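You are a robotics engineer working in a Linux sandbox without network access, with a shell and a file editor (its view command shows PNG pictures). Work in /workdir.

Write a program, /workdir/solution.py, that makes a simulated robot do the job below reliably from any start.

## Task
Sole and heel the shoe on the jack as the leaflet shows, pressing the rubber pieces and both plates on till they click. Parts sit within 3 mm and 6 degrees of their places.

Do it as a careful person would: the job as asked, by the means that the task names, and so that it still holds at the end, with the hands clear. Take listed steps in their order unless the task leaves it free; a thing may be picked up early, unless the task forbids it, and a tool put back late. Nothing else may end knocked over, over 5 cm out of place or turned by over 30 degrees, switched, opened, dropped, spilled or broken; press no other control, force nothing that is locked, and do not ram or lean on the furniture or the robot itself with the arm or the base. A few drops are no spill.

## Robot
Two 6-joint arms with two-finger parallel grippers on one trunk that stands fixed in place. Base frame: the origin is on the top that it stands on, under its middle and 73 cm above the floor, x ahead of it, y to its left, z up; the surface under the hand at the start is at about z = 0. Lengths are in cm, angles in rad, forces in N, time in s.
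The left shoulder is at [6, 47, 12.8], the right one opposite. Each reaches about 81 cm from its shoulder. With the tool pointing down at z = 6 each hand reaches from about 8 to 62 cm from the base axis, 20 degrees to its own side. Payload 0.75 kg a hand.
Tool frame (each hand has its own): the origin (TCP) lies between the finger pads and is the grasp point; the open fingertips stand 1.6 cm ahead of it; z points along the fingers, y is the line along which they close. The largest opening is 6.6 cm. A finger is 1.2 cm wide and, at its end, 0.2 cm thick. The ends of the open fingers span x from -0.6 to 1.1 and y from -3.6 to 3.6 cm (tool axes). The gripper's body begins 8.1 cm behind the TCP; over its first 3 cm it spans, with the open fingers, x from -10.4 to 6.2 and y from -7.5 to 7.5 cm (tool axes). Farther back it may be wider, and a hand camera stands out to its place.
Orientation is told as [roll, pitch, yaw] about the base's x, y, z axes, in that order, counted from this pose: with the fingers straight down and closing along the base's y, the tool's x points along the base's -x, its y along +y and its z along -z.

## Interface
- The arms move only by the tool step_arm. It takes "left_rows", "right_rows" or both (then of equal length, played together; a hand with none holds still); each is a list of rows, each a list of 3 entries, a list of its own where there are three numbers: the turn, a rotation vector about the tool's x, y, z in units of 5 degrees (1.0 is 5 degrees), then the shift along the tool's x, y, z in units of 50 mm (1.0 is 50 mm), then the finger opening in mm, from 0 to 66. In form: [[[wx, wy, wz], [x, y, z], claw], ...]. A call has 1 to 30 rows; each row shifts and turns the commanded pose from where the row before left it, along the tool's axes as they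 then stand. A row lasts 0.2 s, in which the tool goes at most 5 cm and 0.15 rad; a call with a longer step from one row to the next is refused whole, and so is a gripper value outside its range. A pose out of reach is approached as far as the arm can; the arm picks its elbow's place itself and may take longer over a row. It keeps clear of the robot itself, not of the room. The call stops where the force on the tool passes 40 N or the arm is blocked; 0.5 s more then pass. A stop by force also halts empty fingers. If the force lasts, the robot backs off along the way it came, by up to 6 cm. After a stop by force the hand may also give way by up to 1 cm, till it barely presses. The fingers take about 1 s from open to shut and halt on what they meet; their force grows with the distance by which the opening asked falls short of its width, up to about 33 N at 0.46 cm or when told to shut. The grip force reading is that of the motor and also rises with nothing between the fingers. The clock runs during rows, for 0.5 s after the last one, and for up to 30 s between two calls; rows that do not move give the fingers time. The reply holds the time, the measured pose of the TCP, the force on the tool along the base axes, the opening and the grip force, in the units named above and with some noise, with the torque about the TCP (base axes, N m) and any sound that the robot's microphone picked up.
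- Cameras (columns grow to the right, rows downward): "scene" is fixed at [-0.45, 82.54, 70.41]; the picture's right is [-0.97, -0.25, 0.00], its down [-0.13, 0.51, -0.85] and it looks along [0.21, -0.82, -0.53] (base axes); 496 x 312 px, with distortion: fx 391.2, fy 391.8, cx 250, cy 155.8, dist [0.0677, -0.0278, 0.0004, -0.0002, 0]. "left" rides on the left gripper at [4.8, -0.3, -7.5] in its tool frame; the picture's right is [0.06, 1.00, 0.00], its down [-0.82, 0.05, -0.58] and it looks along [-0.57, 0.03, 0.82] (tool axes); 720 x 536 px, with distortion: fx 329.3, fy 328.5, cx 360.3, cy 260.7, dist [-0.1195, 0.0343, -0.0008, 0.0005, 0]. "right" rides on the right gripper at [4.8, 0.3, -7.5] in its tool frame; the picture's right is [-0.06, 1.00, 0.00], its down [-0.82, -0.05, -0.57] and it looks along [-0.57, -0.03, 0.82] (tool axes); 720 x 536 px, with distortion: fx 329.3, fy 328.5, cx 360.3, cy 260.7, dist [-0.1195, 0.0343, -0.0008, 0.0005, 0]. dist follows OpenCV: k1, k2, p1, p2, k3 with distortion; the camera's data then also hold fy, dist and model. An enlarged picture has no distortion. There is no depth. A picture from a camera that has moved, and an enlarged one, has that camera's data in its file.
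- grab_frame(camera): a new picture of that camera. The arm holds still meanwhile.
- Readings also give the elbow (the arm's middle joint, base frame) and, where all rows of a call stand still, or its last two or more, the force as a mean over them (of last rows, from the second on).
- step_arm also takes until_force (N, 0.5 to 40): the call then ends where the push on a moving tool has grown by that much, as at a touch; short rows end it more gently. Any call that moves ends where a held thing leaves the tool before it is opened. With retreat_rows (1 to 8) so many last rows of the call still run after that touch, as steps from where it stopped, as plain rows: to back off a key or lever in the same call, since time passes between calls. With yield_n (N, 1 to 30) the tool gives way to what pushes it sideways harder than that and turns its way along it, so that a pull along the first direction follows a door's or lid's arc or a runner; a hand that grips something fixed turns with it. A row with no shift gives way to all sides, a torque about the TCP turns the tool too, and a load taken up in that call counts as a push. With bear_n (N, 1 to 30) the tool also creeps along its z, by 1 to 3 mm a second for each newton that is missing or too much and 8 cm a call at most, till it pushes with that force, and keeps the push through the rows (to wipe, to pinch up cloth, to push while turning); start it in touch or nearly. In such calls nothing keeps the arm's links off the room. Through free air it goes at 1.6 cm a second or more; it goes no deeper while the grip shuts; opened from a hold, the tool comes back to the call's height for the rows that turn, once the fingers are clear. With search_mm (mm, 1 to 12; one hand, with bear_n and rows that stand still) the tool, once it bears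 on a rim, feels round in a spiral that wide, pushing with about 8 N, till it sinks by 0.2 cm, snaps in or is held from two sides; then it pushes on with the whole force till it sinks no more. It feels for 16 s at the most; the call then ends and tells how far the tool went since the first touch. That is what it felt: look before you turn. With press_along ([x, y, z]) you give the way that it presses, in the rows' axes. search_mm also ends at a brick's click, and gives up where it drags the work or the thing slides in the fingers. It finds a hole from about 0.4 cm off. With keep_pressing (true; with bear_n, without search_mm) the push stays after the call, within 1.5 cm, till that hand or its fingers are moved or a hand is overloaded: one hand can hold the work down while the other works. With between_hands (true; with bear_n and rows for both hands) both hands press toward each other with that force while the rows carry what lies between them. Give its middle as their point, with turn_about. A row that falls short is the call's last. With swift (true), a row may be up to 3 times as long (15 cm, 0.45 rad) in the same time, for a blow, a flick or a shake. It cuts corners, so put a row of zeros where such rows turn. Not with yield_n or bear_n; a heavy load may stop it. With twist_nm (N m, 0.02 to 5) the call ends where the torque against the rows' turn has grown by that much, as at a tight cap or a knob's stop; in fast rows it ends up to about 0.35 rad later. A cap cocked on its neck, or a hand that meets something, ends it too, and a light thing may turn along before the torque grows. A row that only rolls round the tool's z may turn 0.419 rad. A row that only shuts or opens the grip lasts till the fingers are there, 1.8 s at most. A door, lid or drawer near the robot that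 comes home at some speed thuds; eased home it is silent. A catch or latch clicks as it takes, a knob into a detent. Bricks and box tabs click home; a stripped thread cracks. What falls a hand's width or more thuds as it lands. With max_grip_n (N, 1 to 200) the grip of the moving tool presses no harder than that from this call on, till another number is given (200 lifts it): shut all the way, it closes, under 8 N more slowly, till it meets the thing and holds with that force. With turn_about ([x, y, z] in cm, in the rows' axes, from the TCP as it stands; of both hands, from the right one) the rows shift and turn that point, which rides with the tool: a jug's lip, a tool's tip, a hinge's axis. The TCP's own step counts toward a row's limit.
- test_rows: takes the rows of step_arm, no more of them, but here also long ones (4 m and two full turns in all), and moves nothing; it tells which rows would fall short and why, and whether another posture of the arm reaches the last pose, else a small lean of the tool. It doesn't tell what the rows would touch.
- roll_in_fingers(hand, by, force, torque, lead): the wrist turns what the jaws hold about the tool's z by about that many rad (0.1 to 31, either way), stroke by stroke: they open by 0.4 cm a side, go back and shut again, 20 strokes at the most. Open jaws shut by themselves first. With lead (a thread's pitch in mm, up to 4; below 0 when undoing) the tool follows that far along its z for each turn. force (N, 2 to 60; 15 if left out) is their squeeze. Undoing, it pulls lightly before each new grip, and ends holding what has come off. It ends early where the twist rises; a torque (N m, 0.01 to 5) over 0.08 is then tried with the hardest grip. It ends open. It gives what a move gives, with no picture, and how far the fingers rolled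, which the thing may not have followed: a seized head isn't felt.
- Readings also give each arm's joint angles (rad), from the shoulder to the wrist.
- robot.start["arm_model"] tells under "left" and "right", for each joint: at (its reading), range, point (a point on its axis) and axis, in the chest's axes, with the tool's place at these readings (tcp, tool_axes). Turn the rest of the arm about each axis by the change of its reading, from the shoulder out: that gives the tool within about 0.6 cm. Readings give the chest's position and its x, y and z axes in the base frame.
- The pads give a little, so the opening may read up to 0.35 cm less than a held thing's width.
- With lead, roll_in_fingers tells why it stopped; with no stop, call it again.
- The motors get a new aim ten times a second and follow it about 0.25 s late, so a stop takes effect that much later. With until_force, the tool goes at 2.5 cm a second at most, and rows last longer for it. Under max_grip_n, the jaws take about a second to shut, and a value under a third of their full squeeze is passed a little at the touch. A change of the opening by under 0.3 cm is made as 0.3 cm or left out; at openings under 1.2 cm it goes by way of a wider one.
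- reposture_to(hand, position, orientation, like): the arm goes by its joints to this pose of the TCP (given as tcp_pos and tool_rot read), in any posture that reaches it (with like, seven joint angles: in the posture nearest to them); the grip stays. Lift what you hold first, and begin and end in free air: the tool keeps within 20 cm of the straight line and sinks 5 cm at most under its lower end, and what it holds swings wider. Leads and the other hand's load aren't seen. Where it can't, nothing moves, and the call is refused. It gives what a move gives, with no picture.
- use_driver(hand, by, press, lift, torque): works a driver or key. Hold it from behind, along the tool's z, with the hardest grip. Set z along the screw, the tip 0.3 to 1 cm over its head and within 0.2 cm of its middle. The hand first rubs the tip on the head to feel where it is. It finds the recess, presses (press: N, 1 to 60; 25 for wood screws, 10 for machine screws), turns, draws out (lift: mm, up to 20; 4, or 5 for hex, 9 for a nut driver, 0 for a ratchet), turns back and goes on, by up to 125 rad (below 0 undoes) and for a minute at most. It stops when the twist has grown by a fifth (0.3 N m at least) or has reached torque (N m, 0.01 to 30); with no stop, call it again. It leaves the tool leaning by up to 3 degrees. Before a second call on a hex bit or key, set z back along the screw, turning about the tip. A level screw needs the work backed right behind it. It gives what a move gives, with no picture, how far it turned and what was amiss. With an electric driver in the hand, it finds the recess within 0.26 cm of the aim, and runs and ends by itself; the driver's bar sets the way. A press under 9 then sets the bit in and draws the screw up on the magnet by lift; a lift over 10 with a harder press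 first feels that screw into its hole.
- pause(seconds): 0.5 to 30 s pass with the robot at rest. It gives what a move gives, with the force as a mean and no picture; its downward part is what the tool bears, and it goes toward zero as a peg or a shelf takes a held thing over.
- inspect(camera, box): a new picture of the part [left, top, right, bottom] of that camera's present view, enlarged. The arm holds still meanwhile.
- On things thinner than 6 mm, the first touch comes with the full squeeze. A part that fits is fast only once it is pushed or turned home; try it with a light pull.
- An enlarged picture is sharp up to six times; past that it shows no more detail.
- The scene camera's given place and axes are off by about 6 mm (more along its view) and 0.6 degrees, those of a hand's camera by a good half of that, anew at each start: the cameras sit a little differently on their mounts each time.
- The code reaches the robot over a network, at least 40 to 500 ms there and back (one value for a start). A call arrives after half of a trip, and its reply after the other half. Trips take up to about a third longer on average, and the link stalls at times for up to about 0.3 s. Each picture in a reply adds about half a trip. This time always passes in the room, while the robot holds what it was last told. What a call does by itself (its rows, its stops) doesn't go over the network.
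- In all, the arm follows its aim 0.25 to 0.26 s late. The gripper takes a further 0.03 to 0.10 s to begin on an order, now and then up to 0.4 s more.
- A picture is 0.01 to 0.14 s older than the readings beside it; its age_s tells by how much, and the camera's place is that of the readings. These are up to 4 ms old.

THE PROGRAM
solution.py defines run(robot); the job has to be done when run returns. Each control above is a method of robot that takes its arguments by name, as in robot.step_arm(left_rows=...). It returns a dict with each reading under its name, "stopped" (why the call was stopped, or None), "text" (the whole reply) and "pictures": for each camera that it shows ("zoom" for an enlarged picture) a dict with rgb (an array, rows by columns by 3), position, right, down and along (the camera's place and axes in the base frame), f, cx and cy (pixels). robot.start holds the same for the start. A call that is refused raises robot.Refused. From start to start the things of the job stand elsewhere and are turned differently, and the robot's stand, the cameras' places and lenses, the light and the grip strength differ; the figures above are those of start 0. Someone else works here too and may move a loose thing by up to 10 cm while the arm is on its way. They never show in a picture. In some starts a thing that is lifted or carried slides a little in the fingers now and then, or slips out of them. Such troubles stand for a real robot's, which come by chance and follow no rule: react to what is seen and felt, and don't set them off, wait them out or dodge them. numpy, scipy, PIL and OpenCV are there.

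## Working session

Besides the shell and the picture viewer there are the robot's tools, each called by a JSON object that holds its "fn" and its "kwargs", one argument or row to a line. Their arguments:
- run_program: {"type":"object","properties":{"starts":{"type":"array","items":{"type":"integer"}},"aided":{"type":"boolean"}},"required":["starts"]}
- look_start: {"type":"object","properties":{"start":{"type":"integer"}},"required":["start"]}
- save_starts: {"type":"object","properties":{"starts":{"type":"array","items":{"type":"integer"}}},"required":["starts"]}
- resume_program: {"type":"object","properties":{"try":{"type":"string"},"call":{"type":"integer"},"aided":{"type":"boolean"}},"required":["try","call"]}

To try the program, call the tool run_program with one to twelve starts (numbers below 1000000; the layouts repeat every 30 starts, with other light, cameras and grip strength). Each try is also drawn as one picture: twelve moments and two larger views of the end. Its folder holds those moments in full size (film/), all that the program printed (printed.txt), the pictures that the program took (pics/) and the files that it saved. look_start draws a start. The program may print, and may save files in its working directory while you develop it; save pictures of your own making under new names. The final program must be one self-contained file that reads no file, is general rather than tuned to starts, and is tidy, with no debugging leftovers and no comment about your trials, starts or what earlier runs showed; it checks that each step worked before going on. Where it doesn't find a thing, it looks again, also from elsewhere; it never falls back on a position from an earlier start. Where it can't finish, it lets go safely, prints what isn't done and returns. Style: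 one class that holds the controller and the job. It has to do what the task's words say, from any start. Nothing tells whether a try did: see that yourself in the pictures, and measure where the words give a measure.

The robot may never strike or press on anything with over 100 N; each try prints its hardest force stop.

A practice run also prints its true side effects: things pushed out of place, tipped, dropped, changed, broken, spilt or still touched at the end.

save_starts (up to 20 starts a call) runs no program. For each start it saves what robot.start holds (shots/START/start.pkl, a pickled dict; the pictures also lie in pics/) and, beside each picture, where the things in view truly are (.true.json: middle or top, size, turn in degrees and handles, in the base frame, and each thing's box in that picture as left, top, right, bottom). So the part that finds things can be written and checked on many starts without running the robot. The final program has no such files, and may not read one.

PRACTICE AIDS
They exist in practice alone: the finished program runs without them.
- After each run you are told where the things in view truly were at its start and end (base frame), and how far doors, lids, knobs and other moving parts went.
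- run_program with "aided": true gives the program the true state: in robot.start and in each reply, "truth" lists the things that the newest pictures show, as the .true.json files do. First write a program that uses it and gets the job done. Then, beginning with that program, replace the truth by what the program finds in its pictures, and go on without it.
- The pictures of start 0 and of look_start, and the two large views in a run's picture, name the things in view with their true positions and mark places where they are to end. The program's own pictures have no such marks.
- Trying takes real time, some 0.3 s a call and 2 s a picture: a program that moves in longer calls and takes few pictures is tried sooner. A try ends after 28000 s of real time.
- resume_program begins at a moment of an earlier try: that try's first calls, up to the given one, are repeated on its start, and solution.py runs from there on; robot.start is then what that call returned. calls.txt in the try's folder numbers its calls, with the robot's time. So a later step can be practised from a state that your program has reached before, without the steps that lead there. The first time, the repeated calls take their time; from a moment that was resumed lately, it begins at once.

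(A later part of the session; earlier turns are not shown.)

```bash
cd /workdir && ls && cat order.txt wait.txt && wc -l src/*.py
```

```text
__pycache__
an10.py
an_body.py
an_droop.py
an_gap.py
an_guard.py
an_hold.py
an_probe.py
an_probe2.py
an_probe3.py
an_route.py
ba0.py
ba1.pkl
ba1.py
ba2.pkl
ba2.py
body.pkl
body2.pkl
body3.pkl
build.py
cams8.pkl
cases.pkl
ck.py
cob.py
dev.py
e1.py
ed.py
edge.py
err1.py
err2.py
err3.py
fing.py
fitbody.py
fitbody2.py
fitbody3.py
fits14.pkl
fk.py
hook.py
lay.py
lay2.py
ld.py
lg.sh
mkprobe.py
mont.py
order.txt
ov.sh
parts0.py
parts1.pkl
parts1.py
parts2.py
pics
pinfit.py
plot.py
refine.py
reload.txt
resume.txt
runs
shank.pkl
shoeviews.pkl
shots
smoke.py
sole.pkl
solution.py
src
src_v1
src_v2
src_v3
src_v4
start0
surv.pkl
sv.py
t.py
t1.py
t1.txt
t2.py
t2.txt
t3.py
t4.py
t5.py
t6.py
t7.py
tf.py
tf2.py
tf3.py
tp2.py
tplan.py
v
vis.py
wait.txt

0
   185 src/a_base.py
   259 src/b_shapes.py
   303 src/c_vision.py
   474 src/d_control.py
    93 src/e_job.py
   746 src/e_job2.py
    31 src/x_collect.py
    34 src/x_first.py
    33 src/x_fric.py
    15 src/x_probe.py
    21 src/x_touch.py
  2194 total
```

```bash
cd /workdir && cat src/a_base.py src/b_shapes.py
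```

```text
"""Sole and heel the shoe on the jack, in the order of the leaflet.

Every thing is found by fitting its known outline to the edges in the hand cameras' pictures.
The shoe also serves as the target on which both arms calibrate their own joints. Lengths are
in cm, angles in rad, and poses are 4 x 4 matrices. A twist is a small motion: a turn about
a pivot, then a shift, both along the base axes.
"""
import functools
import itertools
import re
from types import SimpleNamespace as Record

import cv2
import numpy as np
from numpy.linalg import inv, norm
from scipy.linalg import block_diag
from scipy.ndimage import gaussian_filter, gaussian_filter1d
from scipy.optimize import lsq_linear
from scipy.spatial.transform import Rotation

# ---------------------------------------------------------------------------- rigid motions


def shift(x=0.0, y=0.0, z=0.0):
    pose = np.eye(4)
    pose[:3, 3] = x, y, z
    return pose


def turn(x=0.0, y=0.0, z=0.0):
    pose = np.eye(4)
    pose[:3, :3] = cv2.Rodrigues(np.array([x, y, z], float))[0]
    return pose


def turn_of(pose):
    return Rotation.from_matrix(pose[:3, :3]).as_rotvec()


def carry(pose, points):
    return np.asarray(points, float) @ pose[:3, :3].T + pose[:3, 3]


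def twisted(pose, twist, pivot):
    return shift(*(pivot + twist[3:])) @ turn(*twist[:3]) @ shift(*-pivot) @ pose


def twist_between(start, end, pivot):
    motion = end @ inv(start)
    return np.r_[turn_of(motion), carry(motion, pivot) - pivot]


def slant(pose):
    """Angle between a frame's z and the vertical."""
    return np.arccos(np.clip(pose[2, 2], -1, 1))


def upright(pose):
    return shift(*pose[:3, 3]) @ turn(z=np.arctan2(pose[1, 0], pose[0, 0]))


def unit(vectors):
    return vectors / (norm(vectors, axis=-1, keepdims=True) + 1e-12)


# ---------------------------------------------------------------------------- the arms
# The "tool" frame has the TCP's axes and lies midway between the ends of the fingers.

DOWN = np.diag([-1.0, 1.0, -1.0, 1.0])
TIPS = shift(0.4, 0.0, 1.6)
ELBOW_OFFSET, UPPER_ARM, FOREARM, HAND = 5.955, 30.0, 30.0, 19.97
LOWEST = np.array([-1.9, -1.5, 0.5, -2.9, 0.2, -2.95])
HIGHEST = np.array([1.9, 1.15, 2.85, 2.9, 2.1, 2.95])
OPEN = 6.6


def shoulder(side):
    return np.array([6.0, -47.0 * side, 12.8])


def links(side, q):
    """Frames of the upper arm, the forearm and the TCP; side is +1 right, -1 left."""
    upper = shift(*shoulder(side)) @ turn(z=side * q[0]) @ turn(y=q[1])
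    fore = upper @ shift(ELBOW_OFFSET, 0, UPPER_ARM) @ turn(y=q[2])
    wrist = fore @ shift(z=FOREARM) @ turn(z=side * q[3]) @ turn(y=q[4]) @ turn(z=side * q[5])
    return upper, fore, wrist @ shift(z=HAND)


def forward(side, q):
    return links(side, q)[2]


def inverse(side, tcp):
    """Joint angles for one or many TCP poses, elbow up; a pose that is too far gives an elbow out of range."""
    x, y, z = (tcp[..., :3, 3] - HAND * tcp[..., :3, 2] - shoulder(side)).T
    upper = np.hypot(ELBOW_OFFSET, UPPER_ARM)
    crook = np.arctan2(ELBOW_OFFSET, UPPER_ARM)
    bend = np.arccos(np.clip((x * x + y * y + z * z - upper**2 - FOREARM**2) / (2 * upper * FOREARM), -1, 0.97))
    waist = np.arctan2(y, x)
    lean = np.arctan2(np.hypot(x, y), z) - crook - np.arctan2(FOREARM * np.sin(bend), upper + FOREARM * np.cos(bend))
    fore = Rotation.from_euler("ZY", np.array([waist, lean + bend + crook]).T).as_matrix()
    rest = fore.swapaxes(-1, -2) @ tcp[..., :3, :3]
    return np.array([side * waist, lean, bend + crook, side * np.arctan2(rest[..., 1, 2], rest[..., 0, 2]),
                     np.arccos(np.clip(rest[..., 2, 2], -1, 1)), side * np.arctan2(rest[..., 2, 1], -rest[..., 2, 0])]).T


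def in_range(q, margin=0.0):
    return np.all((q > LOWEST + margin) & (q < HIGHEST - margin), axis=-1)


def strain(q):
    """A cost for postures that are stretched or near the wrist's dead point."""
    _, _, elbow, twist, wrist, _ = q.T
    return 3 * np.maximum(1.15 - elbow, 0) ** 2 + 3 * np.maximum(0.55 - wrist, 0) ** 2 + 0.03 * twist**2


def lead(side, q, sense):
    """How far each joint's command must run ahead to overcome weight and friction."""
    reach = norm(forward(side, q)[:2, 3] - shoulder(side)[:2])
    rising = np.array([0.002, 0.004 - 0.00019 * reach, -0.001, 0.002, 0.0, 0.002])
    falling = np.array([-0.002, -0.011 - 0.00057 * reach, -0.012, 0.0, -0.005, -0.001])
    return np.where(sense > 0, rising, falling)


def tcp_of(reply, name):
    pose = shift(*reply[name + "_tcp_pos"])
    pose[:3, :3] = Rotation.from_euler("xyz", reply[name + "_tool_rot"]).as_matrix()
    return pose @ DOWN


def camera_of(picture):
    pose = shift(*picture["position"])
    axes = np.c_[picture["right"], picture["down"], picture["along"]]
    pose[:3, :3] = Rotation.from_matrix(axes).as_matrix()
    return pose


def both_fingers(points, opening):
    """Points given for one finger, with y counted outward from its pad, on both fingers."""
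    points = np.asarray(points, float) + [0, opening / 2, 0]
    return np.vstack([points, points * [1, -1, 1]])


FINGER_EDGES = [((0.5, 0, 0), (-0.5, 0, 0), 8), ((-0.5, 0, 0), (-2.156, 0.46, -4.6), 30),
                ((0.5, 0.165, 0), (1.013, 1.325, -2.6), 30)]
FINGER_HULL = [(0.5, 0, 0), (-0.5, 0, 0), (0.5, 0.17, 0), (-2.8, 0.5, -6), (1.02, 1.35, -2.6),
               (1.7, 2.2, -4.5), (2.8, 2.2, -6.5), (2.6, 0.5, -6.5), (-2.2, 0.2, -8), (2.0, 2.2, -8)]
FINGER_POINTS = [(x * (0.5 + 0.35 * d), y * (0.2 + 0.42 * d) + 0.08 * d * (1 - y), -d)
                 for d in (0, 0.8, 1.8, 3.2, 5) for x in (-1, 1) for y in (0, 1)]
BODY_BALLS = np.array([(0, y, -10.8, 2.4) for y in (-5.7, -2, 2, 5.7)]
                      + [(-9.4, y, -13.4, 2.3) for y in (-0.8, 0.8)]
                      + [(-5.5, 0, -14.5, 1.8), (5, 0, -9.8, 1.3), (0, 0, -15, 3.2), (0, 0, -21, 3.6)])
ARM_BALLS = [np.array([(0, 0, z) for z in (18, 24, 30)]),
             np.array([(0, 0, z) for z in (0, 6, 12, 18, 24)])]
ARM_RADIUS = 3.6
GUARD_BALLS = np.array([(0, y, z, radius) for z, radius in ((-9, 4.9), (-0.8, 2.0)) for y in (-3.3, 3.3)])


def block(pose, low, high):
    """An obstacle: the box between two corners that are given in the frame of pose."""
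    low, high = np.array(low, float), np.array(high, float)
    return inv(pose @ shift(*(low + high) / 2)), (high - low) / 2


def gaps(blocks, points):
    """Distance of each point from the nearest block, negative inside."""
    frames = np.array([frame for frame, _ in blocks])
    halves = np.array([half for _, half in blocks])
    local = points @ frames[:, :3, :3].transpose(0, 2, 1) + frames[:, None, :3, 3]
    beyond = np.abs(local) - halves[:, None]
    return (norm(np.maximum(beyond, 0), axis=2) + np.minimum(beyond.max(axis=2), 0)).min(axis=0)



def tower_gaps(side, points):
    """Distance of each point from the hull round an arm's waist and shoulder."""
    x, y, z = (points - shoulder(side)).T
    return np.hypot(np.maximum(np.hypot(x - 0.5, y) - 4.1, 0), np.maximum(z + 6.7, 0)) - 6.2


def guard_gap(side, q):
    """How far the hand is from where the robot refuses to bring it nearer to the arm's own foot."""
    balls = carry(forward(side, q), GUARD_BALLS[:, :3])
    plate = gaps([block(shift(*shoulder(side)[:2]), (-13.9, -11.7, -5), (13.9, 11.7, 4.2))], balls) + 2.5
    return (np.minimum(plate, tower_gaps(side, balls)) - GUARD_BALLS[:, 3]).min()

# ---------------------------------------------------------------------------- the shoe and its parts
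# Shoe frame: origin under the middle of the shoe at the height of the heel seat, x to the toe.

SEAT_HEIGHT = 13.25
STATIONS = -12.5 * np.cos(np.arange(25) * np.pi / 24)
INNER_SIDE = [-0.4, -0.92, -1.6, -2.21, -2.71, -3.03, -3.095, -3.055, -2.905, -2.65, -2.46, -2.66, -3.085,
              -3.62, -4.18, -4.48, -4.51, -4.465, -4.3, -3.89, -3.33, -2.7, -2.05, -1.41, -0.97]
OUTER_SIDE = [0.41, 0.915, 1.595, 2.205, 2.695, 3.01, 3.075, 3.04, 2.99, 3.01, 3.115, 3.42, 3.755,
              4.1, 4.42, 4.51, 4.33, 4.1, 3.735, 3.14, 2.42, 1.66, 0.93, 0.24, -0.21]
HEEL_PINS = [(-9.997, -0.004), (-7.367, -0.004)]
TOE_PINS = [(10.618, 0.758), (10.618, -1.635)]
PAD_HOLES = [(3.54, -0.04), (7.73, -0.04)]
BRASS_HOLES = [(-10.946, 1.295), (-10.946, -1.303)]
PIN_RADIUS, PIN_TIP, HEEL_PIN_TOP, TOE_PIN_TOP = 0.19, 0.115, 3.08, 2.72


def rise(x):
    """Height of the bare shoe over its heel seat."""
    return np.interp(x, [-5.24, -3.975, 0.25, 1.52], [0.0, 0.185, 1.62, 1.805])


def sole_outline(end=12.5):
    x = np.r_[STATIONS[STATIONS < end], end]
    return np.vstack([np.c_[x, np.interp(x, STATIONS, INNER_SIDE)],
                      np.c_[x, np.interp(x, STATIONS, OUTER_SIDE)][::-1]])


def rounded(middle, half_length, half_width, corner, steps=1, rear=None):
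    """A rectangle whose corners are cut off in so many steps along a circle."""
    points = []
    radii = (corner, rear or corner, rear or corner, corner)
    for quarter, (sign, corner) in enumerate(zip(((1, 1), (-1, 1), (-1, -1), (1, -1)), radii)):
        angle = (quarter + np.linspace(0, 1, steps + 1)) * np.pi / 2
        centre = np.multiply(sign, (half_length - corner, half_width - corner))
        points.append(centre + corner * np.c_[np.cos(angle), np.sin(angle)])
    return np.vstack(points) + middle


def holes(places, radius=0.25):
    return [rounded(place, radius, radius, radius, 3) for place in places]


def sample(polygon, height, spacing):
    """Points along a polygon that lies on a surface, and the directions of its sides there."""
    points, along = [], []
    for start, end in zip(polygon, np.roll(polygon, -1, axis=0)):
        length = norm(end - start)
        count = int(np.ceil(length / spacing - 1e-6))
        points += [start + (end - start) * (k + 0.5) / count for k in range(count)]
        along += [unit(end - start)] * count
    points, along = np.array(points), np.array(along)
    slope = (height(points[:, 0] + 0.01 * along[:, 0]) - height(points[:, 0])) / 0.01
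    return np.c_[points, height(points[:, 0])], unit(np.c_[along, slope])


def slab(name, outline, thick, level=0.0, bent=False, marks=(), places=(), pegs=0.0, spacing=0.2, **more):
    """A flat part, drawn counterclockwise in the shoe frame where it belongs.

    Its own frame lies in the middle of its underside. marks are holes or hollows in its faces.
    More may be told:
    colour   mean and spread of its tone against the table's
    lies     how it may rest on a table
    twins    the turns that leave it the same
    grips    the lines (x, y, direction) across which it may be pinched
    gates    the x at which the fingers may come down, where the grips are nearly too wide for them
    bite     the height of the fingertips over its underside
    deeper   how much farther they go where there is room under it
    squeeze  the most force to pinch it with
    places   where pins or pegs hold it
    entry    the height over its seat at which these engage
    pegs     the length of its own pegs
    topples  how it tips over on them
    sunk     whether it drops into a hollow
    soft     whether a pinch squeezes it
    combs    the lines across which it may stand proud after it is let go
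    press    where to press it for the click
    """
    outline = np.array(outline, float)
    middle = (outline.min(axis=0) + outline.max(axis=0)) / 2
    base = rise(middle[0]) if bent else 0.0

    def height(x):
        return rise(x + middle[0]) - base if bent else np.zeros_like(x)

    def slope(x):
        return (height(x + 0.05) - height(x - 0.05)) / 0.1

    outline = outline - middle
    rim, along = sample(outline, height, spacing)
    out = unit(np.c_[along[:, 1], -along[:, 0], np.zeros(len(rim))])
    sector = np.round(np.arctan2(out[:, 1], out[:, 0]) / (np.pi / 2)).astype(int) % 4
    lines = [sample(np.array(mark) - middle, height, spacing) for mark in marks]
    inner = np.vstack([rim[:: len(rim) // 12, :2] * [k, k - 0.15] for k in (0.4, 0.75)])
    usual = dict(pins=[], pieces=[], colour=None, shiny=False, lies=[np.eye(4)], twins=[np.eye(4)], bite=0.1,
                 deeper=0.03, squeeze=200, entry=thick, topples=np.eye(4), sunk=False, soft=False, combs=[], press=[],
                 gates=[])
    return Record(name=name, thick=thick, height=height, slope=slope, rim=rim, along=along,
                  out=out, up=unit(np.c_[-slope(rim[:, 0]), np.zeros(len(rim)), np.ones(len(rim))]),
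                  weight=len(rim) / 4 / np.bincount(sector)[sector],
                  marks=np.vstack([np.zeros((0, 3))] + [points for points, _ in lines]),
                  marks_along=np.vstack([np.zeros((0, 3))] + [way for _, way in lines]),
                  inner=np.c_[inner, height(inner[:, 0]) + thick], size=norm(rim, axis=1).max(),
                  places=np.array([(x, y, level + base + height(x - middle[0])) for x, y in places]),
                  pegs=pegs, feet=np.array([(*place - middle, -pegs) for place in places if pegs]).reshape(-1, 3),
                  seat=shift(*middle, level + base), **{**usual, **more})


def sketch(marks=np.zeros((0, 3)), along=np.zeros((0, 3)), pins=(), pieces=()):
    """A model with no rim of its own: lines, pins as (foot, top), and (part, pose) pieces."""
    return Record(rim=None, marks=marks, marks_along=along, pins=pins, pieces=pieces)


def squeezed(part, share):
    """A soft part as it looks when it is pinched to a share of its width."""
    narrow = [1.0, share, 1.0]
    return Record(**{**vars(part), "rim": part.rim * narrow, "marks": part.marks * narrow, "inner": part.inner * narrow})


def half_turns(thick, *axes):
    return [np.eye(4)] + [shift(z=thick / 2) @ turn(*np.pi * np.eye(3)[axis]) @ shift(z=-thick / 2) for axis in axes]


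def under(part, pose, points, margin=0.0):
    """Which of some points lie within a part's outline, seen from above."""
    outline = carry(pose, part.rim)[:, :2].astype(np.float32)
    return np.array([cv2.pointPolygonTest(outline, (float(x), float(y)), True) > -margin for x, y, _ in points], bool)


def blocks_of(part, pose, depth=0.0):
    """Boxes that enclose a part, slice by slice, and what lies so deep under it."""
    x = part.rim[:, 0]
    cuts = np.linspace(x.min(), x.max(), int(np.ptp(x) / 1.8) + 2)
    found = []
    for start, end in zip(cuts, cuts[1:]):
        low, high = part.height(np.array([start, end]))
        frame = shift(start, 0, low) @ turn(y=-np.arctan2(high - low, end - start))
        across = part.rim[(x > start - 0.1) & (x < end + 0.1), 1]
        found.append(block(pose @ frame, (0, across.min(), -depth),
                           (np.hypot(end - start, high - low), across.max(), part.thick)))
    return found


def holds_of(part, lines, bite, tilts=np.arange(-0.84, 0.85, 0.12)):
    """Every way to set the fingers astride a part across some lines, with their tips at the height of bite.

    Each has the tool's pose in the part's frame, its pose as it comes down, the width there, the normal of the
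    face that is turned to the hand, a cost, and whether it is near enough to the middle to carry the part level.
    """
    found = []
    for rank, (x, y, direction) in enumerate(lines):
        frame = shift(*(x, y) - part.seat[:2, 3]) @ turn(z=direction)
        local = carry(inv(frame), part.rim)
        span = local[np.abs(local[:, 0]) < 0.5, 1]
        x, y, _ = carry(frame, (0, (span.max() + span.min()) / 2, 0))
        middle = shift(x, y, part.height(x)) @ turn(y=-np.arctan(part.slope(x))) @ turn(z=direction) @ shift(z=part.thick / 2)
        faces = [(middle @ turn(y=flip), np.ptp(span), part.thick) for flip in (0, np.pi)]
        faces += [(middle @ turn(x=roll), part.thick, 0.7) for roll in (np.pi / 2, -np.pi / 2) if np.ptp(span) < 2]
        for (face, width, depth), side, tilt in itertools.product(faces, (0, np.pi), tilts):
            corner = shift(-0.4 * np.tanh(tilt / 0.3), 0, bite - depth / 2 + 0.5 * abs(np.sin(tilt)))
            tool = face @ turn(z=side) @ corner @ turn(y=tilt) @ DOWN
            gates = [shift(gate - part.seat[0, 3] - x) @ tool for gate in part.gates] or [tool]
            found += [(tool, gate, width, face[:3, 2], 0.15 * (rank + k) + 1.5 * tilt**2, abs(x) < 4.5)
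                      for k, gate in enumerate(gates)]
    return Record(**dict(zip(("tool", "gate", "width", "up", "cost", "firm"), map(np.array, zip(*found)))))


def touches_at(point, tilts, rim=None):
    """Every way to set the fingertips at a point of a part's frame, told like its holds.

    They are shut, or if the part's rim is given, spread as far as they both stay well on its face.
    """
    ways = list(itertools.product(np.arange(8) * np.pi / 4, tilts))
    frames = [shift(*point) @ turn(z=yaw) for yaw, _ in ways]
    tools = np.array([frame @ shift(-0.4 * np.tanh(tilt / 0.3), 0, 0.5 * abs(np.sin(tilt))) @ turn(y=tilt) @ DOWN
                      for frame, (_, tilt) in zip(frames, ways)])
    spreads = np.zeros(len(ways))
    if rim is not None:
        outlines = [np.abs(carry(inv(frame), rim)) for frame in frames]
        spreads = np.minimum([1.2 * outline[outline[:, 0] < 0.6, 1].min() for outline in outlines], 4.5)
    return Record(tool=tools, gate=tools, width=spreads - 1.0, up=np.tile([0, 0, 1], (len(ways), 1)),
                  cost=1 + tools[:, 2, 2] + 0.3 * (spreads.max() - spreads))


def fingertips(tool, opening):
    """The corners of both fingers' ends."""
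    return carry(tool, both_fingers([(-0.5, 0.1, 0), (0.5, 0.1, 0)], opening))


TAN = (0.13, -0.2, 0.03), (0.03, 0.06, 0.17)
BROWN = (0.16, 0.018, -0.45), (0.035, 0.035, 0.18)
BLACK = (-0.115, 0.213, -0.88), (0.03, 0.035, 0.22)
STEEL = (-0.105, 0.185, 0.15), (0.03, 0.04, 0.35)
WHITE = (-0.09, 0.15, 0.3), (0.03, 0.04, 0.2)
SHADE = np.array([0.04, -0.07, -0.55])
HEEL = dict(grips=[(-8.45, 0, 0), (-7.8, 0, 0.01)], gates=[-6.1, -10.4], places=HEEL_PINS)

SHOE = slab("shoe", sole_outline(), 0.0, bent=True, spacing=0.3,
            marks=[rounded((5.88, -0.062), 2.965, 2.467, 1.193), rounded((-1.863, 0.38), 4.49, 0.77, 0.0)])
SHOE.pins = [carry(inv(SHOE.seat), [(x, y, rise(x)), (x, y, top)])
             for places, top in ((HEEL_PINS, HEEL_PIN_TOP), (TOE_PINS, TOE_PIN_TOP)) for x, y in places]
SHANK = slab("steel shank", rounded((-1.863, 0.38), 4.4, 0.7, 0.29), 0.3, -0.3, bent=True, spacing=0.12,
             colour=STEEL, shiny=True, twins=half_turns(0.3, 1),
             lies=[turn(y=0.24), turn(x=np.pi / 2) @ turn(y=0.24), turn(x=-np.pi / 2) @ turn(y=0.24)],
             grips=[(x, 0.38, 0) for x in (-1.863, -0.7, -3.0, 0.9, -4.6)], bite=-0.03, deeper=0.15,
             sunk=True, combs=[(1.3, 0.38, 0), (-4.7, 0.38, 0)])
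CORK = slab("cork filler", rounded((5.88, -0.062), 2.895, 2.395, 1.19), 0.4, 1.405,
            colour=((0.21, -0.225, -0.27), (0.04, 0.05, 0.2)), twins=half_turns(0.4, 0, 1, 2),
            grips=[(5.88, -0.062, k * np.pi / 2) for k in (0, 1)] + [(5.88 + x, -0.062, 0) for x in (-1.1, 1.1)],
            deeper=0.3, sunk=True, combs=[(7.3, -0.062, 0), (4.45, -0.062, 0)])
OUTSOLE = slab("leather outsole", sole_outline(), 0.5, 0.0, bent=True, spacing=0.3,
               marks=holes(HEEL_PINS + TOE_PINS + PAD_HOLES), colour=TAN, lies=[turn(y=0.1)],
               grips=[(-3.6, 0, 0.06), (-2.7, 0, 0.03), (-5.2, 0, 0.08), (-7.2, 0, 0.03)], bite=0.05,
               deeper=0.45, places=HEEL_PINS, entry=HEEL_PIN_TOP, combs=[(11.5, -0.45, 0)])
LIFTS = [slab(f"{kind} heel lift", sole_outline(-5.38), 0.5, level, marks=holes(HEEL_PINS, 0.28), colour=colour,
              deeper=0.55, entry=HEEL_PIN_TOP - level, **HEEL)
         for level, (kind, colour) in zip((0.5, 1.0, 1.5, 2.0), [("brown", BROWN), ("tan", TAN)] * 2)]
RUBBER = slab("rubber heel piece", sole_outline(-5.38), 0.6, 2.5, marks=holes(HEEL_PINS + BRASS_HOLES), colour=BLACK,
              soft=True, bite=0.15, deeper=0.3, entry=HEEL_PIN_TOP - 2.5, press=[(-8.68, 0), *HEEL_PINS], **HEEL)
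BRASS = slab("brass heel plate", [(-12.28, 0.87), (-12.28, -0.87), (-11.95, -1.43), (-11.45, -1.95), (-10.9, -2.32),
                                  (-10.25, -2.6), (-9.65, -2.735), (-9.65, 2.735), (-10.25, 2.6), (-10.9, 2.32),
                                  (-11.45, 1.95), (-11.95, 1.43)], 0.4, 3.1, spacing=0.15,
             colour=((0.12, -0.75, 0.0), (0.1, 0.25, 0.35)), shiny=True, grips=[(-11, 0, np.pi / 2)],
             places=BRASS_HOLES, entry=0.4, pegs=0.4, topples=turn(y=0.35), press=[(-10.9, 0), *BRASS_HOLES])
PAD = slab("rubber grip pad", rounded((5.635, -0.04), 3.295, 2.69, 1.8, 4, 1.37), 0.5, 2.305, colour=BLACK, soft=True,
           grips=[(x, 0, 0) for x in (5.5, 4.4, 6.6)], deeper=0.15, squeeze=16, places=PAD_HOLES,
           entry=0.45, pegs=0.45, press=[(5.635, -0.04), *PAD_HOLES])
TOE = slab("steel toe plate", [(9.63, -3.755), (10.45, -3.28), (11.1, -2.795), (11.55, -2.34), (11.97, -1.865),
                               (12.345, -1.23), (12.345, 0.0), (11.97, 0.74), (11.55, 1.305), (11.1, 1.84),
                               (10.45, 2.47), (9.63, 3.07)], 0.4, 2.305, marks=holes(TOE_PINS), spacing=0.15,
           colour=STEEL, shiny=True, grips=[(11, -0.6, np.pi / 2)],
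           places=TOE_PINS, entry=TOE_PIN_TOP - 2.305, press=[(10.65, -0.44), (10.65, 0.1), (10.65, -1.0)])
LEAFLET_ORDER = [SHANK, CORK, OUTSOLE, *LIFTS, RUBBER, BRASS, PAD, TOE]

# The boards' posts: corners (x, y, x, y) and height.
SOLE_POSTS = [(3.3, -6.7, 7.7, -2.3, 3.6), (-10.3, -6.05, -7.2, -2.95, 1.8), (-5.1, 4.8, -4.1, 7.2, 3.6),
              (-12.9, 4.8, -11.9, 7.2, 1.8), (-0.1, 4.7, 3.1, 7.3, 1.8), (9.3, 4.7, 12.1, 7.3, 1.8)]
BOARD = slab("board", rounded((0, 0), 14, 9, 0.0), 0.8, spacing=0.4, colour=WHITE)
POSTS = sketch(pieces=[(post, post.seat) for post in (slab("post", [(a, b), (c, b), (c, d), (a, d)], 0.0, top)
                                                      for a, b, c, d, top in SOLE_POSTS)])
LEAFLET = slab("leaflet", rounded((0, 0), 21, 14.1, 0.0), 0.0, spacing=0.7)
LEAFLET_FACE = shift(0, -4.82, 13.25) @ turn(x=np.radians(70))


def footing(layers, part):
    """Of the layers on the shoe, the one that a part is to rest on, and its model less the edges that are covered."""
    top = max(k for k, layer in enumerate(layers) if under(layer.part, layer.pose, [part.seat[:3, 3]])[0])
    base, pose = layers[top].part, layers[top].pose
    rim, marks = np.ones(len(base.rim), bool), np.ones(len(base.marks), bool)
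    for later in layers[top + 1:]:
        rim &= ~under(later.part, later.pose, carry(pose, base.rim), 0.3)
        marks &= ~under(later.part, later.pose, carry(pose, base.marks), 0.1)
    changes = dict(weight=base.weight * rim, marks=base.marks[marks], marks_along=base.marks_along[marks])
    return layers[top], Record(**{**vars(base), **changes})


def pins_for(part):
    """A model of the pins that a part goes onto, in the shoe frame."""
    return sketch(pins=[(foot, foot + [0, 0, part.entry]) for foot in part.places if not part.pegs])
```

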